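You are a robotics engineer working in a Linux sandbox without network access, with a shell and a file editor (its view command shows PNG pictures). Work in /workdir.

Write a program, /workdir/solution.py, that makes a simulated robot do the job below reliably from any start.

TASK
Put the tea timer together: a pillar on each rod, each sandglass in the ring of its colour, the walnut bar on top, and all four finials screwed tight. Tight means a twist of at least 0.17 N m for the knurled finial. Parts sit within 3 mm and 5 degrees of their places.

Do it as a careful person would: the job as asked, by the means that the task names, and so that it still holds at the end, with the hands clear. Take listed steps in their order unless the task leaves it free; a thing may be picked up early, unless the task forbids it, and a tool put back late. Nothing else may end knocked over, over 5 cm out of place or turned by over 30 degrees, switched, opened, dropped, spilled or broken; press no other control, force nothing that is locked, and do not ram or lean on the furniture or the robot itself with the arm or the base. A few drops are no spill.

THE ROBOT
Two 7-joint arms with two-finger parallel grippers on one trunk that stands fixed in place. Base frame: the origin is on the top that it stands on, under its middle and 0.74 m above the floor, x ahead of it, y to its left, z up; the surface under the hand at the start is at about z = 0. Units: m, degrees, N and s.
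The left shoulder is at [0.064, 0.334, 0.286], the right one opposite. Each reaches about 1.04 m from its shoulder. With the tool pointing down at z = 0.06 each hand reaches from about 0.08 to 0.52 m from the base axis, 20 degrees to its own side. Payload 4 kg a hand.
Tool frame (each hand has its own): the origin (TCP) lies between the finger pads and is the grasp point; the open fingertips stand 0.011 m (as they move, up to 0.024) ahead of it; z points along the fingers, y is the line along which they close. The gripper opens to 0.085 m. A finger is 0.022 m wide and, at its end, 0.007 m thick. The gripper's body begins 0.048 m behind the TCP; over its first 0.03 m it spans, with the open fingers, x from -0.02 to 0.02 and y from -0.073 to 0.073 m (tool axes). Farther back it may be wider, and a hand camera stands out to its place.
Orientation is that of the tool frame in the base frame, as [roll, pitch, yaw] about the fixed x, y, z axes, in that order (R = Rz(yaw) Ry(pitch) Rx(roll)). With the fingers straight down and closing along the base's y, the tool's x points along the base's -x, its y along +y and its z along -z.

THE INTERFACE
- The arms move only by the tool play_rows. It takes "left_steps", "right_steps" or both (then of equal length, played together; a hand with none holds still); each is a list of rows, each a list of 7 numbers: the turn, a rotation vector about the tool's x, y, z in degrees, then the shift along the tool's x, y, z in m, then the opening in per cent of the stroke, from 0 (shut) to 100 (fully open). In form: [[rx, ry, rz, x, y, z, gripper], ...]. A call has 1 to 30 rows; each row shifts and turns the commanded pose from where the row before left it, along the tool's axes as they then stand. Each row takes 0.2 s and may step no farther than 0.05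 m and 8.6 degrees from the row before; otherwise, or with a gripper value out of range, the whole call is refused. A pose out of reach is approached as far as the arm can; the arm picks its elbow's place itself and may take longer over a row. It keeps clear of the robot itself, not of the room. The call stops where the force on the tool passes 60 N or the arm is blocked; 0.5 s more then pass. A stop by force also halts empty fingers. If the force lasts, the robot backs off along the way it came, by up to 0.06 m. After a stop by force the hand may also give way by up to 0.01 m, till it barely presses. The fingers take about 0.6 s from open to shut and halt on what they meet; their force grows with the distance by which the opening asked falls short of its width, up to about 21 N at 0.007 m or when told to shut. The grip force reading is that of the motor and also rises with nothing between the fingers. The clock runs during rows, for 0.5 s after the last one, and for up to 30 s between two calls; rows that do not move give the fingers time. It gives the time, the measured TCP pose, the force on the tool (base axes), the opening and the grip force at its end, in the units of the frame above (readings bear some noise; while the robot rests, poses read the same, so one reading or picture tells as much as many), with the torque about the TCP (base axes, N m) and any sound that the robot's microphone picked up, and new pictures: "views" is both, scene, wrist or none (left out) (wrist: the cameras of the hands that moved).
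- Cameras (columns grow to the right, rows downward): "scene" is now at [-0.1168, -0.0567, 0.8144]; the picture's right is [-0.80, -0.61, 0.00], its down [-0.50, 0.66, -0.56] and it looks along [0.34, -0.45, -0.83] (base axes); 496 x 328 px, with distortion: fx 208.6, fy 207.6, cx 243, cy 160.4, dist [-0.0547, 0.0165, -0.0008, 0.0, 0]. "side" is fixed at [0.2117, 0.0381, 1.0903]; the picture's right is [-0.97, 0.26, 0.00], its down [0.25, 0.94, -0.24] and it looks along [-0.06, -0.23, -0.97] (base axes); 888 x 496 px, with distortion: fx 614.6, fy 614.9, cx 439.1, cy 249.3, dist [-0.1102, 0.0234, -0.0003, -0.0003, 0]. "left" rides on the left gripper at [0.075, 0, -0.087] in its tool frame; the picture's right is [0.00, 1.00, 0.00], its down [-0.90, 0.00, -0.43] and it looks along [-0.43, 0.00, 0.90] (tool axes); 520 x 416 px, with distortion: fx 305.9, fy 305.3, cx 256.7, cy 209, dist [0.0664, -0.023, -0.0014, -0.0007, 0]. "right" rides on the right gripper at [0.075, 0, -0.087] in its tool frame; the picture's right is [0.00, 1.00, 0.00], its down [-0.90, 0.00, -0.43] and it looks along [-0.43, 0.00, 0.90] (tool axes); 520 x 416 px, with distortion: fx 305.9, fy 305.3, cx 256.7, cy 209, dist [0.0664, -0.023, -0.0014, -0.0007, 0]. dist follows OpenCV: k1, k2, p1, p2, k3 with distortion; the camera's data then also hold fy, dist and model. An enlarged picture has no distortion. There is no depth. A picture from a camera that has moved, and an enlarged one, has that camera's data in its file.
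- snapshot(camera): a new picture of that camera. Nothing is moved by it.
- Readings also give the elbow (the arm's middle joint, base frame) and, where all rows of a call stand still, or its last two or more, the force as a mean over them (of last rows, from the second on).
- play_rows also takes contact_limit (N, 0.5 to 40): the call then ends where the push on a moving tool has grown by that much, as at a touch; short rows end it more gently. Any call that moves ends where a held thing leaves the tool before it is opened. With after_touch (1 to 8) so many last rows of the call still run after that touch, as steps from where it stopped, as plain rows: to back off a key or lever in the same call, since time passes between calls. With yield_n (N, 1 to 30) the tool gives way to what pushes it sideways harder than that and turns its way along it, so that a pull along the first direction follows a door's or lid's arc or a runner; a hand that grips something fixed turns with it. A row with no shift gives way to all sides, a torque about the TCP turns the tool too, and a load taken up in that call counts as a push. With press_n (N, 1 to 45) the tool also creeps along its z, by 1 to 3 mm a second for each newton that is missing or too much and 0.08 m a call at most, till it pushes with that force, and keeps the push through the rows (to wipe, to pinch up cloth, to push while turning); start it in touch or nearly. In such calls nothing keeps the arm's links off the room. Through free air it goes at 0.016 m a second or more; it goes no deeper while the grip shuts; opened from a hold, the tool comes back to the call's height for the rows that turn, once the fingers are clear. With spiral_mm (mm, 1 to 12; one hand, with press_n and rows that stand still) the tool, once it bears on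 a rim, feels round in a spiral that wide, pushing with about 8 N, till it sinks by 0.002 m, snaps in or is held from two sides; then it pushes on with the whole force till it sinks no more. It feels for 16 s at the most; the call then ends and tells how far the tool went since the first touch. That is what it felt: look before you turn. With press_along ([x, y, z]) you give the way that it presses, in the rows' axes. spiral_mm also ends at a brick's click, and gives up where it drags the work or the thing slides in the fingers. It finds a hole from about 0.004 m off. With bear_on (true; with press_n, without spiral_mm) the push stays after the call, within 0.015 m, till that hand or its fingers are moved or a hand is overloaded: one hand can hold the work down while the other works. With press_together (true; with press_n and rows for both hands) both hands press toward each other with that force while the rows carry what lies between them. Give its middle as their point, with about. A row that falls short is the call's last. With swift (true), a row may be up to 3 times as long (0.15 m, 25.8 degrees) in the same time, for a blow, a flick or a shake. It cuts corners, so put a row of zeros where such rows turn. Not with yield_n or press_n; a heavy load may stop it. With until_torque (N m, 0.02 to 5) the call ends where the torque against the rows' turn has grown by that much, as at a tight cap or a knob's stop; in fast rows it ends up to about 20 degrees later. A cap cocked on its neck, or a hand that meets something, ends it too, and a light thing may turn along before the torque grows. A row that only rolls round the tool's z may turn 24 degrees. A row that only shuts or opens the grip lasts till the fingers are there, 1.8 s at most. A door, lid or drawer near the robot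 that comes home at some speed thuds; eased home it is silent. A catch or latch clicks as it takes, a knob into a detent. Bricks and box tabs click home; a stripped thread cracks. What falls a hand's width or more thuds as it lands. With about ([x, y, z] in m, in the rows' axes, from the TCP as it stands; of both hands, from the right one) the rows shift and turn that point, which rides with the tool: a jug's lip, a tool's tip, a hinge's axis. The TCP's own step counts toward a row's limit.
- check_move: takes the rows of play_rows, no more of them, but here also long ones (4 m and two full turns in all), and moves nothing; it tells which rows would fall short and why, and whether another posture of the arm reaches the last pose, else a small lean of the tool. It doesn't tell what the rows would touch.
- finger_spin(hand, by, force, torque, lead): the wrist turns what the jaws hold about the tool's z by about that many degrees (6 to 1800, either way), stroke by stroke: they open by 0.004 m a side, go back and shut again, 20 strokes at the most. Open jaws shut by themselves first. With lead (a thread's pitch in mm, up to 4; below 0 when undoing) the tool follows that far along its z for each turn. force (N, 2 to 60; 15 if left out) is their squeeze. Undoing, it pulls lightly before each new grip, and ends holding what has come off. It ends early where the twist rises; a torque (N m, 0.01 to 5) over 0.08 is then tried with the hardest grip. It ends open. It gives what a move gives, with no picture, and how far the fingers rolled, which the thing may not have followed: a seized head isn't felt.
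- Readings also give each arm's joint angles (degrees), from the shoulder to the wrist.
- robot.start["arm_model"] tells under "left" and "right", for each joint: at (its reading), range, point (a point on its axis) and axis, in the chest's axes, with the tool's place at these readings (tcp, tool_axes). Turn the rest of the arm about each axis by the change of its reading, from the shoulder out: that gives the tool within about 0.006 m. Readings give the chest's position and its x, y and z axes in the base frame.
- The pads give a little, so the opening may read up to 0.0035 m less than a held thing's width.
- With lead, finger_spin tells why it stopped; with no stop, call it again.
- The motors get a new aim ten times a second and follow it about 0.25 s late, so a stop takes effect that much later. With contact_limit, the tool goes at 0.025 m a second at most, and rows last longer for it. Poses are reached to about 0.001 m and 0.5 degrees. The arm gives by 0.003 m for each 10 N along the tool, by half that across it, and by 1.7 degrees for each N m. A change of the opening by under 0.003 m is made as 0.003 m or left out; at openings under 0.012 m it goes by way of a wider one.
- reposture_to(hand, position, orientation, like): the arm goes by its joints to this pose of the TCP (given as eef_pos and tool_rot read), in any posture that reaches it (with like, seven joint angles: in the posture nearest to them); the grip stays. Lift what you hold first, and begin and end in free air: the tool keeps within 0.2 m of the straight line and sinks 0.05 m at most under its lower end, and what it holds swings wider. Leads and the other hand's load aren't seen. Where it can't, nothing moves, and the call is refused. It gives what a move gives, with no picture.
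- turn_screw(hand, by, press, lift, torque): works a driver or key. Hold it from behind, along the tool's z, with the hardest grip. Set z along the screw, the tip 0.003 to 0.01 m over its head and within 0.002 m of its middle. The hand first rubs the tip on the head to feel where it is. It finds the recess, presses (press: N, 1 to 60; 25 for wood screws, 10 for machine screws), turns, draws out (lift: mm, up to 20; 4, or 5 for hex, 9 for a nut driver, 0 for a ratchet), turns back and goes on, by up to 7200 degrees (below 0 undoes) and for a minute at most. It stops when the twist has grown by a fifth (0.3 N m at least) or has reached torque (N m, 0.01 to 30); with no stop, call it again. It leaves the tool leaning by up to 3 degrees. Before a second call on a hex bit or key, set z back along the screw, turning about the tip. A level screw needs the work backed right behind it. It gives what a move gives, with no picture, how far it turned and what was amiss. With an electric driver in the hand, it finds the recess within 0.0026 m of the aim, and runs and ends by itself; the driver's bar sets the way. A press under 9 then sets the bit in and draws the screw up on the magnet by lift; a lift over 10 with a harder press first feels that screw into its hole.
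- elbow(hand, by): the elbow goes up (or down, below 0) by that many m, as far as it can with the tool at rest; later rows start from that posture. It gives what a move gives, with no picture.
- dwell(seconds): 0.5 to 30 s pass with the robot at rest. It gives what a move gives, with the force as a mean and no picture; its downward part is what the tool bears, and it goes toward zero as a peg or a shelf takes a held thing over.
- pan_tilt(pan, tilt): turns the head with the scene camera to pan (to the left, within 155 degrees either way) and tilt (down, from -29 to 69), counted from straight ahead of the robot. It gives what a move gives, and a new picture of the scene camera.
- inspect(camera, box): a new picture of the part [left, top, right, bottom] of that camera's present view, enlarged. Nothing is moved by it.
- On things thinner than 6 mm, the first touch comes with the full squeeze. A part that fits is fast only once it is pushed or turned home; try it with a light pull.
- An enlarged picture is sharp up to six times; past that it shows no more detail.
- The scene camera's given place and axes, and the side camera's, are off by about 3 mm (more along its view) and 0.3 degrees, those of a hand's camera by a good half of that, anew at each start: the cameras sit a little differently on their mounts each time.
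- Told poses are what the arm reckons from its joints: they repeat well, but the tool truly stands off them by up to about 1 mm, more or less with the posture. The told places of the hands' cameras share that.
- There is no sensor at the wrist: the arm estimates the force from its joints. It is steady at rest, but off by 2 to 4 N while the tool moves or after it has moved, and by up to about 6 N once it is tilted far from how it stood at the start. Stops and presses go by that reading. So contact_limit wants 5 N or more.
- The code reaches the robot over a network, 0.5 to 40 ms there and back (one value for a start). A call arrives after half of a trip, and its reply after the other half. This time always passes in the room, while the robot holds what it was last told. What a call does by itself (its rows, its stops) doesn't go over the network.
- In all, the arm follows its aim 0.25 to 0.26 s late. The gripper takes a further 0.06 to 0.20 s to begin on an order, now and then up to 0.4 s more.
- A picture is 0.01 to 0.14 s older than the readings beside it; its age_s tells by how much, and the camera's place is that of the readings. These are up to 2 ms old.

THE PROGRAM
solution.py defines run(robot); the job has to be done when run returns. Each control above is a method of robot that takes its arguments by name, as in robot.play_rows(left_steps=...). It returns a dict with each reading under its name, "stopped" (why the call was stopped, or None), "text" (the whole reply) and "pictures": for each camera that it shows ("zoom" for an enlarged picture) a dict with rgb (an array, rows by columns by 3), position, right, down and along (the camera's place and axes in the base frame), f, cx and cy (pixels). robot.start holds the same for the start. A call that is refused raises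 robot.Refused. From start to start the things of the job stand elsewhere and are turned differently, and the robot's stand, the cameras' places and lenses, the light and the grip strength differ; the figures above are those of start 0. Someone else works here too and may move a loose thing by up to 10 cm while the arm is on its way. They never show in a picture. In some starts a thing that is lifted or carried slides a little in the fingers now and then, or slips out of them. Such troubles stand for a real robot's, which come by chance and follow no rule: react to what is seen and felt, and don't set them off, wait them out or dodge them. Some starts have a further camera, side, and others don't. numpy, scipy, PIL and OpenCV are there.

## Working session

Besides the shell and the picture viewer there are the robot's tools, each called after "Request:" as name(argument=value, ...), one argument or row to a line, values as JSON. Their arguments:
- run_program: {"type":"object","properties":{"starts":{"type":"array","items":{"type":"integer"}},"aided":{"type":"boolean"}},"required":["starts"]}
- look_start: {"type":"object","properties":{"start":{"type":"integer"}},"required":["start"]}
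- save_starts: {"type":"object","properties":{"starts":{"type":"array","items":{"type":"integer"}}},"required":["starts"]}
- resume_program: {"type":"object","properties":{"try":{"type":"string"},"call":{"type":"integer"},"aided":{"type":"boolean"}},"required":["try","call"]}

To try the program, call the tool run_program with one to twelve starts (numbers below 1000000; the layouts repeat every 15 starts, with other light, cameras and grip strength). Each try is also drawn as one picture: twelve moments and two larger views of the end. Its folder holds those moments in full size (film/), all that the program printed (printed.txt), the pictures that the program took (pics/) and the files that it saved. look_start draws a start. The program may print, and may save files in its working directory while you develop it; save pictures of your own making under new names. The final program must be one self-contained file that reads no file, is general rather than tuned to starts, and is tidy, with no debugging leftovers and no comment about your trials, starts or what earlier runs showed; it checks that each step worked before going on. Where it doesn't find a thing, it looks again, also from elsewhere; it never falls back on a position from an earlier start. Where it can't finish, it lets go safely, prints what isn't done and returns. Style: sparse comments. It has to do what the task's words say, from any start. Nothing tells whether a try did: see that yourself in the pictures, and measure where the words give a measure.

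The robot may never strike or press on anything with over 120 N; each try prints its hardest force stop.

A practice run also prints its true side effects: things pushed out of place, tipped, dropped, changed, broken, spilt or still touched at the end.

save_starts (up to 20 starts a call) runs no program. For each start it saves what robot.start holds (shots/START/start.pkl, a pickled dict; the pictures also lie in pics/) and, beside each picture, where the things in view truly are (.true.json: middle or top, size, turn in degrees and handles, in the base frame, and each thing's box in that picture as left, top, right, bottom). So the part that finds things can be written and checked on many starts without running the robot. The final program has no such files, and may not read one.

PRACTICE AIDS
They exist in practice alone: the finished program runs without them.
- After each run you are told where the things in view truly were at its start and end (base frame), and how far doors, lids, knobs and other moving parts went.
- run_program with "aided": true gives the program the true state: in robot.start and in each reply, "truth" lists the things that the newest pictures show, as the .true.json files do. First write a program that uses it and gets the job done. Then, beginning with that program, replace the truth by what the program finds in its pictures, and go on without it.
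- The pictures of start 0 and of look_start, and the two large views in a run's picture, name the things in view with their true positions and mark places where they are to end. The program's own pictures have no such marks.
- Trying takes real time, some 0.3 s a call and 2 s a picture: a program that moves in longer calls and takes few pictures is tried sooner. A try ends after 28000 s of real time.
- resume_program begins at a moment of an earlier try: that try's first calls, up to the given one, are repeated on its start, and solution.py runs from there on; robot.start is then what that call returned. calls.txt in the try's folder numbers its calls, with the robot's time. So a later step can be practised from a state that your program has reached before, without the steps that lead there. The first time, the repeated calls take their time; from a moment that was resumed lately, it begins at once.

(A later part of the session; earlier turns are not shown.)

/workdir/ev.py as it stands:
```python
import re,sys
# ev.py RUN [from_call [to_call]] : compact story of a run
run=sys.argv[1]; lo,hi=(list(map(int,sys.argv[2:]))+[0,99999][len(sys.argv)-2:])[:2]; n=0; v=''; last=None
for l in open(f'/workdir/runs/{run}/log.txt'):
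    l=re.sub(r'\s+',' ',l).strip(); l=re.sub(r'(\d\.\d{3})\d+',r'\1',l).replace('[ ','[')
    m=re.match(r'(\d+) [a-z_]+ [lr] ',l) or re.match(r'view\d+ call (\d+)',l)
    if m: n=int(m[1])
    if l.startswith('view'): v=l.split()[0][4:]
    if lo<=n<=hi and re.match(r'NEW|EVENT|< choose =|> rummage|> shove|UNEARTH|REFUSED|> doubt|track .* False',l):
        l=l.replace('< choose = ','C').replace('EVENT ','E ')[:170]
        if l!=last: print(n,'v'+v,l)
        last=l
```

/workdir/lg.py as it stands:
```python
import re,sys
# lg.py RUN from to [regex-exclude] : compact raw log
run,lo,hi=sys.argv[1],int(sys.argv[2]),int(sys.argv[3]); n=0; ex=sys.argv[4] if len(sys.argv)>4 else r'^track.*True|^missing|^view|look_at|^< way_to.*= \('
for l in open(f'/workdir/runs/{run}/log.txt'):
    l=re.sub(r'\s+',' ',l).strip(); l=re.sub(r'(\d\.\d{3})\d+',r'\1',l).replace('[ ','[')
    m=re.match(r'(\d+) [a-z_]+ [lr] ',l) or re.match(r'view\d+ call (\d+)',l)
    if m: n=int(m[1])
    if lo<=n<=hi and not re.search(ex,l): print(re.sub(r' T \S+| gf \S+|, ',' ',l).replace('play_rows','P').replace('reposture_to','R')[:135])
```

Request:
run_program(
  starts=[60,61,62,63,68,69],
  aided=true,
)

```text
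start 60: the program ran to its end; ended at 1329 s after 787 calls; force stops 0; side effects: none; picture: runs/026_start60/film.png
truly, at the start (base frame, m): brass pillar middle [0.069, -0.222, 0.055], turned -41.0 degrees; brass pillar middle [0.108, -0.178, 0.055], turned -41.0 degrees; brass pillar middle [0.146, -0.135, 0.055], turned -41.0 degrees; brass pillar middle [0.184, -0.091, 0.055], turned -41.0 degrees; green sandglass middle [0.135, -0.03, 0.048], turned -67.0 degrees; yellow sandglass middle [-0.08, -0.229, 0.048], turned -60.0 degrees; red sandglass middle [0.03, -0.125, 0.048], turned -44.0 degrees; walnut top bar middle [0.482, -0.443, 0.021], turned -53.0 degrees; knurled finial middle [0.33, -0.534, 0.013], turned -64.0 degrees; knurled finial middle [0.437, -0.581, 0.013], turned -29.0 degrees; knurled finial middle [0.266, -0.465, 0.013], turned -46.0 degrees; knurled finial middle [0.306, -0.594, 0.013], turned -58.0 degrees; pillar holder middle [0.127, -0.157, 0.016], turned -41.0 degrees; bar rest middle [0.482, -0.443, 0.007], turned -53.0 degrees; marble timer base middle [0.251, -0.308, 0.067], turned -45.0 degrees
truly, at the end (base frame, m): brass pillar middle [0.271, -0.331, 0.066], turned 160.0 degrees; brass pillar middle [0.23, -0.287, 0.066], turned -147.0 degrees; brass pillar middle [0.312, -0.374, 0.066], turned -117.0 degrees; brass pillar middle [0.189, -0.244, 0.066], turned 40.0 degrees; green sandglass middle [0.21, -0.265, 0.065], turned -38.0 degrees; yellow sandglass middle [0.251, -0.309, 0.065], turned 29.0 degrees; red sandglass middle [0.292, -0.352, 0.065], turned -150.0 degrees; walnut top bar middle [0.251, -0.309, 0.116], turned -47.0 degrees; knurled finial middle [0.271, -0.33, 0.135],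 turned -85.0 degrees; knurled finial middle [0.313, -0.374, 0.135], turned -59.0 degrees; knurled finial middle [0.188, -0.243, 0.135], turned -37.0 degrees; knurled finial middle [0.23, -0.287, 0.135], turned -35.0 degrees; marble timer base middle [0.25, -0.309, 0.067], turned -46.0 degrees; pillar holder middle [0.127, -0.157, 0.016], turned -41.0 degrees; bar rest middle [0.482, -0.443, 0.007], turned -53.0 degrees; copper pipe middle [-0.152, 0.025, 0.108], turned -45.0 degrees
The tea timer is put together.
calls 787 cpu 46 ...0.18 0.22 ...0.18 ...0.18 
395:jam finial 4.6; 400:jam finial 2.9; 401:spiral

start 61: the program ran to its end; ended at 1412 s after 810 calls; force stops 0; side effects: none; picture: runs/026_start61/film.png
truly, at the start (base frame, m): brass pillar middle [0.087, 0.185, 0.055], turned -90.0 degrees; brass pillar middle [0.145, 0.185, 0.055], turned -90.0 degrees; brass pillar middle [0.203, 0.185, 0.055], turned -90.0 degrees; brass pillar middle [0.261, 0.185, 0.055], turned -90.0 degrees; green sandglass middle [0.141, 0.377, 0.048], turned -95.0 degrees; yellow sandglass middle [0.014, 0.196, 0.048], turned -106.0 degrees; red sandglass middle [0.219, 0.341, 0.048], turned -82.0 degrees; walnut top bar middle [0.313, -0.286, 0.021], turned -92.0 degrees; knurled finial middle [-0.023, -0.102, 0.013], turned -72.0 degrees; knurled finial middle [0.01, -0.25, 0.013], turned -108.0 degrees; knurled finial middle [0.169, -0.198, 0.013], turned -84.0 degrees; knurled finial middle [0.246, -0.142, 0.013], turned -127.0 degrees; marble timer base middle [0.16, 0.005, 0.067], turned -90.0 degrees; teak slat middle [0.335, 0.655, 0.021], turned -90.0 degrees; pillar holder middle [0.174, 0.185, 0.016], turned -90.0 degrees; teak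 slat middle [0.26, 0.655, 0.021], turned -90.0 degrees
truly, at the end (base frame, m): brass pillar middle [0.161, -0.085, 0.066], turned 7.0 degrees; brass pillar middle [0.16, -0.025, 0.066], turned -68.0 degrees; brass pillar middle [0.16, 0.096, 0.066], turned -90.0 degrees; brass pillar middle [0.16, 0.035, 0.066], turned -77.0 degrees; green sandglass middle [0.16, 0.065, 0.065], turned 130.0 degrees; yellow sandglass middle [0.16, 0.006, 0.065], turned 103.0 degrees; red sandglass middle [0.16, -0.054, 0.065], turned 61.0 degrees; walnut top bar middle [0.161, 0.005, 0.116], turned -90.0 degrees; knurled finial middle [0.16, 0.035, 0.135], turned -116.0 degrees; knurled finial middle [0.16, 0.095, 0.135], turned 81.0 degrees; knurled finial middle [0.16, -0.085, 0.135], turned -133.0 degrees; knurled finial middle [0.16, -0.025, 0.135], turned 180.0 degrees; pillar holder middle [0.174, 0.185, 0.016], turned -90.0 degrees; marble timer base middle [0.16, 0.005, 0.067], turned -90.0 degrees; copper pipe middle [0.11, 0.525, 0.108], turned -90.0 degrees
The tea timer is put together.
calls 807 cpu 89 0.22 ....0.18 ......0.12 0.22 
273:jam finial 3.5; 688:Blocked reposture_to was refused: it found no way there; nothing moved; 691:Blocked reposture_to was refused: it found no way there; nothing moved; 693:Blocked reposture_to was refused: it found no way there; nothing moved

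start 62: the program ran to its end; ended at 1648 s after 978 calls; force stops 0; side effects: none; picture: runs/026_start62/film.png
truly, at the start (base frame, m): brass pillar middle [0.078, -0.186, 0.055], turned -42.0 degrees; brass pillar middle [0.117, -0.143, 0.055], turned -42.0 degrees; brass pillar middle [0.156, -0.1, 0.055], turned -42.0 degrees; brass pillar middle [0.194, -0.057, 0.055], turned -42.0 degrees; green sandglass middle [0.129, 0.037, 0.048], turned -17.0 degrees; yellow sandglass middle [-0.009, -0.278, 0.048], turned -16.0 degrees; red sandglass middle [0.067, -0.062, 0.048], turned -56.0 degrees; walnut top bar middle [0.48, -0.426, 0.021], turned -62.0 degrees; knurled finial middle [0.297, -0.477, 0.013], turned -77.0 degrees; knurled finial middle [0.458, -0.562, 0.013], turned -45.0 degrees; knurled finial middle [0.331, -0.539, 0.013], turned -20.0 degrees; knurled finial middle [0.262, -0.518, 0.013], turned -46.0 degrees; bar rest middle [0.48, -0.426, 0.007], turned -62.0 degrees; marble timer base middle [0.251, -0.308, 0.067], turned -45.0 degrees
truly, at the end (base frame, m): brass pillar middle [0.188, -0.245, 0.067], turned -103.0 degrees; brass pillar middle [0.229, -0.287, 0.066], turned -42.0 degrees; brass pillar middle [0.271, -0.329, 0.066], turned -110.0 degrees; brass pillar middle [0.313, -0.372, 0.066], turned -125.0 degrees; green sandglass middle [0.209, -0.266, 0.065], turned -11.0 degrees; yellow sandglass middle [0.251, -0.309, 0.065], turned 170.0 degrees; red sandglass middle [0.293, -0.351, 0.065], turned 176.0 degrees; walnut top bar middle [0.251, -0.309, 0.116], turned -46.0 degrees; knurled finial middle [0.272, -0.33, 0.135], turned -140.0 degrees; knurled finial middle [0.314, -0.372, 0.135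], turned -121.0 degrees; knurled finial middle [0.116, -0.321, 0.011], turned -122.0 degrees; knurled finial middle [0.229, -0.287, 0.135], turned -72.0 degrees; marble timer base middle [0.25, -0.308, 0.067], turned -45.0 degrees; pillar holder middle [0.136, -0.122, 0.016], turned -42.0 degrees; bar rest middle [0.48, -0.426, 0.007], turned -62.0 degrees
Traceback (most recent call last):
  File "solution.py", line 2255, in run
    try: _run(robot)
         ~~~~^^^^^^^
  File "solution.py", line 2117, in run
    job.assemble()
    ~~~~~~~~~~~~^^
  File "solution.py", line 1745, in assemble
    self.recover(trouble)
    ~~~~~~~~~~~~^^^^^^^^^
  File "solution.py", line 2245, in recover
    if DEV['rec'] > MAX_REC or s.drive.reading['time_s'] > 3600: raise KeyError('DEV GUARD ' + str(t))
                                                                 ^^^^^^^^^^^^^^^^^^^^^^^^^^^^^^^^^^^^^
KeyError: 'DEV GUARD no way was found to bring a finial to its place'

calls 978 cpu 255 ......0.12 ......0.12 ......0.12 
438:jam finial 2.5; 449:Trouble the finial is not in its place

start 63: the program ran to its end; ended at 1166 s after 724 calls; force stops 0; side effects: none; picture: runs/026_start63/film.png
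truly, at the start (base frame, m): brass pillar middle [0.064, -0.192, 0.055], turned -50.0 degrees; brass pillar middle [0.108, -0.155, 0.055], turned -50.0 degrees; brass pillar middle [0.153, -0.118, 0.055], turned -50.0 degrees; brass pillar middle [0.198, -0.081, 0.055], turned -50.0 degrees; green sandglass middle [0.172, 0.019, 0.048], turned -40.0 degrees; yellow sandglass middle [0.002, -0.155, 0.048], turned -61.0 degrees; red sandglass middle [0.066, -0.094, 0.048], turned -24.0 degrees; walnut top bar middle [0.514, -0.344, 0.021], turned -81.0 degrees; knurled finial middle [0.225, -0.52, 0.013], turned -56.0 degrees; knurled finial middle [0.316, -0.63, 0.013], turned -78.0 degrees; knurled finial middle [0.312, -0.465, 0.013], turned -44.0 degrees; knurled finial middle [0.396, -0.529, 0.013], turned -37.0 degrees; bar rest middle [0.514, -0.344, 0.007], turned -81.0 degrees; marble timer base middle [0.251, -0.308, 0.067], turned -45.0 degrees
truly, at the end (base frame, m): brass pillar middle [0.189, -0.244, 0.066], turned -126.0 degrees; brass pillar middle [0.23, -0.286, 0.066], turned -101.0 degrees; brass pillar middle [0.272, -0.328, 0.066], turned -118.0 degrees; brass pillar middle [0.314, -0.372, 0.066], turned -141.0 degrees; green sandglass middle [0.21, -0.265, 0.065], turned -3.0 degrees; yellow sandglass middle [0.252, -0.308, 0.065], turned -17.0 degrees; red sandglass middle [0.294, -0.35, 0.065], turned -144.0 degrees; walnut top bar middle [0.251, -0.307, 0.116], turned -46.0 degrees; knurled finial middle [0.188, -0.243, 0.135], turned 12.0 degrees; knurled finial middle [0.272, -0.329, 0.135], turned -82.0 degrees; knurled finial middle [0.23, -0.286, 0.135], turned -19.0 degrees; knurled finial middle [0.314, -0.372, 0.135], turned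 -2.0 degrees; marble timer base middle [0.251, -0.307, 0.067], turned -46.0 degrees; pillar holder middle [0.131, -0.136, 0.016], turned -50.0 degrees; bar rest middle [0.514, -0.344, 0.007], turned -81.0 degrees; copper pipe middle [-0.152, 0.025, 0.108], turned -45.0 degrees
The tea timer is put together.
calls 724 cpu 52 0.22 0.22 0.22 .0.22 
84:gauge pillar True [-1.2  0.3  2.4] [-0. -0. -0.]; 93:jam pillar 36.7; 256:gauge walnut bar True [ 1.4 -0.3  4.9] [ 0. -1.  0.]; 505:gauge finial True [-2.6  0.1  1.9] [-0. -1. -0.]; 510:jam finial 2.7; 512:gauge finial True [-1.3  0.1  0.8] [ 0. -4. -0.]; 515:jam finial 1.9; 516:spiral

start 68: the program ran to its end; ended at 1162 s after 717 calls; force stops 0; side effects: none; picture: runs/026_start68/film.png
truly, at the start (base frame, m): brass pillar middle [0.078, 0.195, 0.055], turned -91.0 degrees; brass pillar middle [0.136, 0.193, 0.055], turned -91.0 degrees; brass pillar middle [0.194, 0.192, 0.055], turned -91.0 degrees; brass pillar middle [0.252, 0.19, 0.055], turned -91.0 degrees; green sandglass middle [0.335, 0.291, 0.048], turned -72.0 degrees; yellow sandglass middle [-0.009, 0.286, 0.048], turned -104.0 degrees; red sandglass middle [0.175, 0.334, 0.048], turned -107.0 degrees; walnut top bar middle [0.236, -0.26, 0.021], turned -88.0 degrees; knurled finial middle [-0.027, -0.114, 0.013], turned -96.0 degrees; knurled finial middle [0.007, -0.196, 0.013], turned -117.0 degrees; knurled finial middle [0.084, -0.163, 0.013], turned -54.0 degrees; knurled finial middle [0.132, -0.167, 0.013], turned -81.0 degrees; copper pipe middle [0.11, 0.525, 0.108], turned -90.0 degrees; teak slat middle [0.335, 0.655, 0.021], turned -90.0 degrees; marble timer base middle [0.16, 0.005, 0.067], turned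 -90.0 degrees; teak slat middle [0.26, 0.655, 0.021], turned -90.0 degrees
truly, at the end (base frame, m): brass pillar middle [0.159, -0.082, 0.067], turned 29.0 degrees; brass pillar middle [0.16, 0.098, 0.067], turned 6.0 degrees; brass pillar middle [0.159, 0.037, 0.067], turned -77.0 degrees; brass pillar middle [0.159, -0.023, 0.067], turned -62.0 degrees; green sandglass middle [0.159, 0.067, 0.065], turned -147.0 degrees; yellow sandglass middle [0.16, 0.007, 0.065], turned -29.0 degrees; red sandglass middle [0.16, -0.052, 0.065], turned 5.0 degrees; walnut top bar middle [0.159, 0.007, 0.116], turned -90.0 degrees; knurled finial middle [0.16, 0.098, 0.135], turned -160.0 degrees; knurled finial middle [0.159, -0.082, 0.135], turned -75.0 degrees; knurled finial middle [0.16, 0.038, 0.135], turned -102.0 degrees; knurled finial middle [0.16, -0.022, 0.135], turned -96.0 degrees; marble timer base middle [0.16, 0.008, 0.067], turned -90.0 degrees; bar rest middle [0.236, -0.26, 0.007], turned -88.0 degrees; pillar holder middle [0.165, 0.193, 0.016], turned -91.0 degrees
The tea timer is put together.
calls 717 cpu 61 0.22 0.22 0.22 0.22 
178:jam red sandglass 4.8; 183:jam red sandglass 4.5; 184:spiral; 272:jam finial 4.2; 277:jam finial 2.3; 278:spiral; 611:jam finial 4.8; 616:jam finial 4.8; 617:spiral

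start 69: the program ran to its end; ended at 1871 s after 1109 calls; force stops 0; side effects: none; picture: runs/026_start69/film.png
truly, at the start (base frame, m): brass pillar middle [0.06, 0.16, 0.055], turned -94.0 degrees; brass pillar middle [0.118, 0.155, 0.055], turned -94.0 degrees; brass pillar middle [0.176, 0.151, 0.055], turned -94.0 degrees; brass pillar middle [0.234, 0.146, 0.055], turned -94.0 degrees; green sandglass middle [0.308, 0.173, 0.048], turned -63.0 degrees; yellow sandglass middle [0.035, 0.248, 0.048], turned -118.0 degrees; red sandglass middle [0.194, 0.269, 0.048], turned -64.0 degrees; walnut top bar middle [0.292, -0.303, 0.021], turned -88.0 degrees; knurled finial middle [0.065, -0.189, 0.013], turned -88.0 degrees; knurled finial middle [0.02, -0.259, 0.013], turned -101.0 degrees; knurled finial middle [0.124, -0.265, 0.013], turned -54.0 degrees; knurled finial middle [0.068, -0.254, 0.013], turned -76.0 degrees; teak slat middle [0.335, 0.555, 0.021], turned -90.0 degrees; teak slat middle [0.26, 0.555, 0.021], turned -90.0 degrees; slat rest middle [0.26, 0.555, 0.007], turned -90.0 degrees; bar rest middle [0.292, -0.303, 0.007], turned -88.0 degrees
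truly, at the end (base frame, m): brass pillar middle [0.158, -0.064, 0.066], turned -161.0 degrees; brass pillar middle [0.16, -0.184, 0.066], turned 175.0 degrees; brass pillar middle [0.158, -0.002, 0.066], turned -82.0 degrees; brass pillar middle [0.159, -0.123, 0.066], turned -130.0 degrees; green sandglass middle [0.158, -0.033, 0.065], turned -120.0 degrees; yellow sandglass middle [0.159, -0.092, 0.065], turned 77.0 degrees; red sandglass middle [0.159, -0.153, 0.065], turned -3.0 degrees; walnut top bar middle [0.159, -0.093, 0.116], turned -89.0 degrees; knurled finial middle [0.16, -0.183, 0.135], turned 128.0 degrees; knurled finial middle [0.157, -0.003, 0.135], turned 113.0 degrees; knurled finial middle [0.159, -0.123, 0.135], turned -100.0 degrees; knurled finial middle [0.158, -0.063, 0.135], turned 112.0 degrees; marble timer base middle [0.159, -0.093, 0.067], turned -89.0 degrees; bar rest middle [0.292, -0.303, 0.007], turned -88.0 degrees; pillar holder middle [0.147, 0.153, 0.016], turned -94.0 degrees
The tea timer is put together.
calls 1109 cpu 249 .0.22 .0.22 ..0.22 0.22 
45:gauge pillar True [-5.5 -0.9  9.6] [ 0. -5.  0.]; 49:gauge pillar True [-2.9 -0.3 11.3] [ 0. -2.  0.]; 53:gauge pillar True [ 0.4 -0.4  6.1] [0. 1. 0.]; 59:gauge pillar True [-1.1 -0.2 10.6] [0. 4. 0.]; 66:jam pillar 32.4; 67:spiral; 75:Trouble the pillar is not in its place; 112:jam pillar 3.5; 150:Trouble the pillar slipped out of the fingers; 217:gauge pillar True [-1.1 -0.4  3.1] [ 0. -1.  0.]; 267:Trouble the pillar slipped out of the fingers; 377:jam yellow sandglass 4.5; 419:jam walnut bar 1.6; 442:Trouble the finial slipped out of the fingers; 570:Trouble something was in the way to the finial
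```

```bash
cd /workdir && python3 lg.py 026_start62 420 470 | cut -c1-230
```

```text
420 P r 702.1 [0.332 -0.540 0.062] [179.8 9.7 -37.5] F [-2.3 0.8 0.5]  gap 0.037  {'contact_limit': 12.0}
422 P r 704.1 [0.333 -0.539 0.027] [179.8 9.8 -37.5] F [-2.6 1.4 1.9]  gap 0.037  {'contact_limit': 8.0}
423 P r 704.8 [0.332 -0.540 0.027] [179.8 9.7 -37.5] F [-3.1 1.6 0.6]  gap 0.037 
424 P r 705.8 [0.332 -0.540 0.027] [179.8 9.7 -37.5] F [-1.9 1.2 0.0]  gap 0.024 
425 P r 707.9 [0.332 -0.539 0.185] [-179.8 10.0 -37.5] F [-1.3 -0.2 -0.5]  gap 0.024 
gauge finial True sc 0.72/0.74 foot [1.7 -0.2 29.1] d [-1.1 -0.2 2.1] rot [-0. -0.5 0. ]
< take = True
> put(right slot(finial,-0.03) None)
> approach(right stop([0.233 -0.286 0.157],cost 0.7))
427 R r 711.1 [0.233 -0.285 0.186] [179.9 9.2 15.0] F [-1.1 1.6 0.4]  gap 0.024  [5.4 0.0 -8.8 133.0 0.3 56.2 0.6]
> sight_base(right)
gauge finial True sc 0.60/0.74 foot [1.8 -0.2 29. ] d [0.1 0. -0. ] rot [0. 0.3 -0. ]
> insert(right  0.005)
431 P r 712.8 [0.232 -0.285 0.167] [179.9 9.3 14.9] F [-3.8 0.0 1.4]  gap 0.024  {'contact_limit': 12.0}
gauge finial True sc 0.61/0.72 foot [1.8 0. 29. ] d [0.1 0.2 -0. ] rot [0. 0.2 -0. ]
433 P r 713.8 [0.232 -0.285 0.165] [179.8 10.0 14.9] F [-1.7 1.3 0.6]  gap 0.024  {'contact_limit': 12.0}
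434 P r 714.5 [0.233 -0.286 0.165] [179.8 9.9 14.9] F [-2.1 0.9 1.5]  gap 0.024 
435 P r 715.2 [0.232 -0.287 0.166] [179.8 10.0 14.8] F [-2.0 2.1 -0.2]  gap 0.024 
436 P r 716.0 [0.232 -0.285 0.166] [179.8 9.9 14.9] F [-1.4 1.8 -0.2]  gap 0.024 
437 P r 717.3 [0.233 -0.286 0.160] [179.8 9.9 14.9] F [-1.9 1.7 -0.1]  gap 0.024  {'contact_limit': 6.0} ["stopped in row 4 (right hand
438 P r 718.2 [0.233 -0.286 0.159] [179.8 9.9 14.9] F [-1.1 0.3 0.8]  gap 0.024  {'contact_limit': 6.0} ["stopped in row 2 (right hand)
lowered 0.002 [0.4 -0.1 2.5]
EVENT jam finial 2.5
439 P r 719.1 [0.233 -0.286 0.167] [179.8 9.9 14.9] F [-2.2 0.1 -0.8]  gap 0.024  {'contact_limit': 12.0}
gauge finial True sc 0.64/0.74 foot [1.1 -0.2 30.2] d [-0.8 -0.2 1.2] rot [0. -2.8 -0. ]
441 P r 720.2 [0.232 -0.286 0.167] [179.7 6.8 14.9] F [-0.6 0.3 -0.2]  gap 0.024  {'contact_limit': 12.0}
442 P r 721.7 [0.231 -0.286 0.158] [179.7 6.8 14.9] F [-0.8 0.5 0.5]  gap 0.024  {'contact_limit': 6.0} ["stopped in row 5 (right hand)
lowered 0.000 [-0.8 -0.3 0.3]
443 P r 722.6 [0.232 -0.286 0.159] [179.7 6.8 14.9] F [-1.8 0.5 0.5]  gap 0.037  ['heard: thud']
444 P r 723.9 [0.231 -0.286 0.187] [179.9 9.2 14.9] F [-2.3 0.2 -0.2]  gap 0.037 
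> confirm((slot(finial,-0.03)) view84)
446 R r 726.7 [0.298 -0.248 0.323] [-179.9 20.1 30.1] F [-1.9 0.6 0.2]  gap 0.037  [18.1 7.7 -4.3 98.6 3.1 93.6 7.3]
448 R r 729.0 [0.298 -0.327 0.323] [-179.8 19.9 -29.9] F [-1.8 2.6 -0.2]  gap 0.037  [-6.5 4.4 2.6 102.4 -7.3 91.9 -19.8]
< confirm raised Trouble('the finial is not in its place')
EVENT Trouble the finial is not in its place
< put raised Trouble('the finial is not in its place')
> recover(the finial is not in its place)
> let_go()
> let_go()
> search()
> rummage([0.230 -0.287 0. ] 4)
462 R r 738.0 [0.242 -0.287 0.198] [-179.9 0.1 0.0] F [-1.1 1.0 -0.2]  gap 0.037  [10.7 -8.0 -1.5 136.2 -0.4 51.9 -11.9]
464 R r 741.0 [0.270 -0.218 0.182] [-180.0 20.1 60.1] F [-1.1 0.9 2.6]  gap 0.037  [36.2 14.9 -1.6 119.4 8.7 64.7 17.2]
466 R r 744.6 [0.190 -0.218 0.182] [179.9 20.1 119.9] F [-0.5 -0.8 1.4]  gap 0.037  [65.3 1.1 -3.6 136.8 18.9 56.4 38.6]
UNEARTH finial [90 91 92] [0.23 -0.287 0. ] no sc 0.31 tilt 94 true [0.314 -0.372 0.135] tilt 0 yaw -122.0 err [-56. 77. -100.]
468 R r 753.9 [0.222 -0.277 0.176] [179.6 16.0 29.7] F [-2.0 0.7 0.8]  gap 0.037  [21.9 5.5 -0.2 131.6 2.9 58.7 5.8]
469 R r 756.5 [0.270 -0.356 0.181] [179.9 19.9 -60.1] F [-1.2 0.6 -0.4]  gap 0.037  [-22.4 9.7 2.1 126.7 -13.4 60.8 -27.2]
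UNEARTH finial [90 91 92 93] [0.23 -0.287 0. ] YES sc 0.68 tilt 90 true [0.117 -0.337 0.013] tilt 90 yaw -158.0 err [-1. 0. -0.]
> choose((<finial [0.120 -0.348 0.012] tilt 90.0 yaw 21.4 sc 0.68/0.70>) (slot(finial,-0.09) slot(finial,-0.03) slot(finial,0.03)))
> shove(<finial [0.120 -0.348 0.012] tilt 90.0 yaw 21.4 sc 0.68/0.70>)
< shove = False [2.5s]
> set_aside(<finial [0.120 -0.348 0.012] tilt 90.0 yaw 21.4 sc 0.68/0.70>)
> choose((<finial [0.297 -0.478 -0. ] tilt 0.0 yaw 0.0 sc 0.80/1.00> <finial [0.262 -0.518 0. ] tilt 0.0 yaw -0.0 sc 0.75/1.00> <finial
< choose = (<finial [0.262 -0.518 0. ] tilt 0.0 yaw -0.0 sc 0.75/1.00> plan(right,cost 2.1,lean 20) slot(finial,-0.03) None) [1.3s]
> take(<finial [0.262 -0.518 0. ] tilt 0.0 yaw -0.0 sc 0.75/1.00> plan(right,cost 2.1,lean 20))
```

```bash
cd /workdir && python3 ev.py 026_start62 449 | cut -c1-200 | head -n 120
```

```text
449 v86 E Trouble the finial is not in its place
461 v89 > rummage([0.230 -0.287 0. ], 4)
467 v92 UNEARTH finial [90, 91, 92] [0.23 -0.287 0. ] no sc 0.31 tilt 94 true [0.314, -0.372, 0.135] tilt 0 yaw -122.0 err [-56. 77. -100.]
470 v93 UNEARTH finial [90, 91, 92, 93] [0.23 -0.287 0. ] YES sc 0.68 tilt 90 true [0.117, -0.337, 0.013] tilt 90 yaw -158.0 err [-1. 0. -0.]
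470 v93 > shove(<finial [0.120 -0.348 0.012] tilt 90.0 yaw 21.4 sc 0.68/0.70>)
470 v93 C(<finial [0.262 -0.518 0. ] tilt 0.0 yaw -0.0 sc 0.75/1.00>, plan(right,cost 2.1,lean 20), slot(finial,-0.03), None) [1.3s]
644 v101 > shove(<finial [0.121 -0.348 0.012] tilt 90.0 yaw 21.5 sc 0.68/0.70>)
644 v101 C(<finial [0.297 -0.476 -0. ] tilt 0.0 yaw -0.0 sc 0.80/1.00>, plan(right,cost 1.9,lean 10), slot(finial,0.03), None)
821 v109 > shove(<finial [0.121 -0.348 0.012] tilt 90.0 yaw 20.9 sc 0.68/0.70>)
841 v112 > rummage([0.117 -0.311 0. ], 4)
850 v115 UNEARTH finial [113, 114, 115] [0.118 -0.311 0. ] YES sc 0.73 tilt 122 true [0.116, -0.321, 0.011] tilt 122 yaw -122.0 err [-0. -0. -1.]
850 v115 > shove(<finial [0.123 -0.328 0.017] tilt 122.0 yaw -51.7 sc 0.73/1.00>)
862 v118 > rummage([0.118 -0.321 0.013 ], 4)
868 v121 UNEARTH finial [119, 120, 121] [0.118 -0.321 0.013] YES sc 0.68 tilt 122 true [0.116, -0.321, 0.011] tilt 122 yaw -122.0 err [-0. -0. -1.]
868 v121 > shove(<finial [0.123 -0.328 0.017] tilt 122.0 yaw -64.2 sc 0.68/0.84>)
880 v124 > rummage([0.116 -0.323 0.013 ], 4)
886 v127 UNEARTH finial [125, 126, 127] [0.117 -0.324 0.013] YES sc 0.73 tilt 122 true [0.116, -0.321, 0.011] tilt 122 yaw -122.0 err [-0. 0. -1.]
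886 v127 > shove(<finial [0.123 -0.328 0.017] tilt 122.0 yaw -59.8 sc 0.73/1.00>)
898 v130 > rummage([0.118 -0.320 0.013 ], 4)
905 v133 UNEARTH finial [131, 132, 133] [0.118 -0.321 0.013] YES sc 0.67 tilt 122 true [0.116, -0.321, 0.011] tilt 122 yaw -122.0 err [-0. 0. -1.]
905 v133 > shove(<finial [0.123 -0.328 0.017] tilt 122.0 yaw -24.6 sc 0.67/0.87>)
917 v136 > rummage([0.118 -0.323 0.013 ], 4)
923 v139 UNEARTH finial [137, 138, 139] [0.118 -0.323 0.013] YES sc 0.72 tilt 122 true [0.116, -0.321, 0.011] tilt 122 yaw -122.0 err [-0. 0. -1.]
923 v139 > shove(<finial [0.123 -0.328 0.017] tilt 122.0 yaw -69.4 sc 0.72/1.00>)
935 v142 > rummage([0.118 -0.320 0.013 ], 4)
942 v145 UNEARTH finial [143, 144, 145] [0.118 -0.32 0.013] YES sc 0.65 tilt 122 true [0.116, -0.321, 0.011] tilt 122 yaw -122.0 err [-0. -0. -1.]
942 v145 > shove(<finial [0.123 -0.328 0.017] tilt 122.0 yaw -36.3 sc 0.65/0.85>)
954 v148 > rummage([0.114 -0.324 0.013 ], 4)
960 v151 UNEARTH finial [149, 150, 151] [0.115 -0.325 0.013] YES sc 0.72 tilt 122 true [0.116, -0.321, 0.011] tilt 122 yaw -122.0 err [-0. -0. -1.]
960 v151 > shove(<finial [0.123 -0.328 0.017] tilt 122.0 yaw -39.8 sc 0.72/1.00>)
972 v154 > rummage([0.118 -0.321 0.013 ], 4)
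978 v157 UNEARTH finial [155, 156, 157] [0.119 -0.321 0.013] YES sc 0.74 tilt 122 true [0.116, -0.321, 0.011] tilt 122 yaw -122.0 err [-0. -0. -1.]
978 v157 > shove(<finial [0.123 -0.328 0.017] tilt 122.0 yaw -47.0 sc 0.74/1.00>)
```

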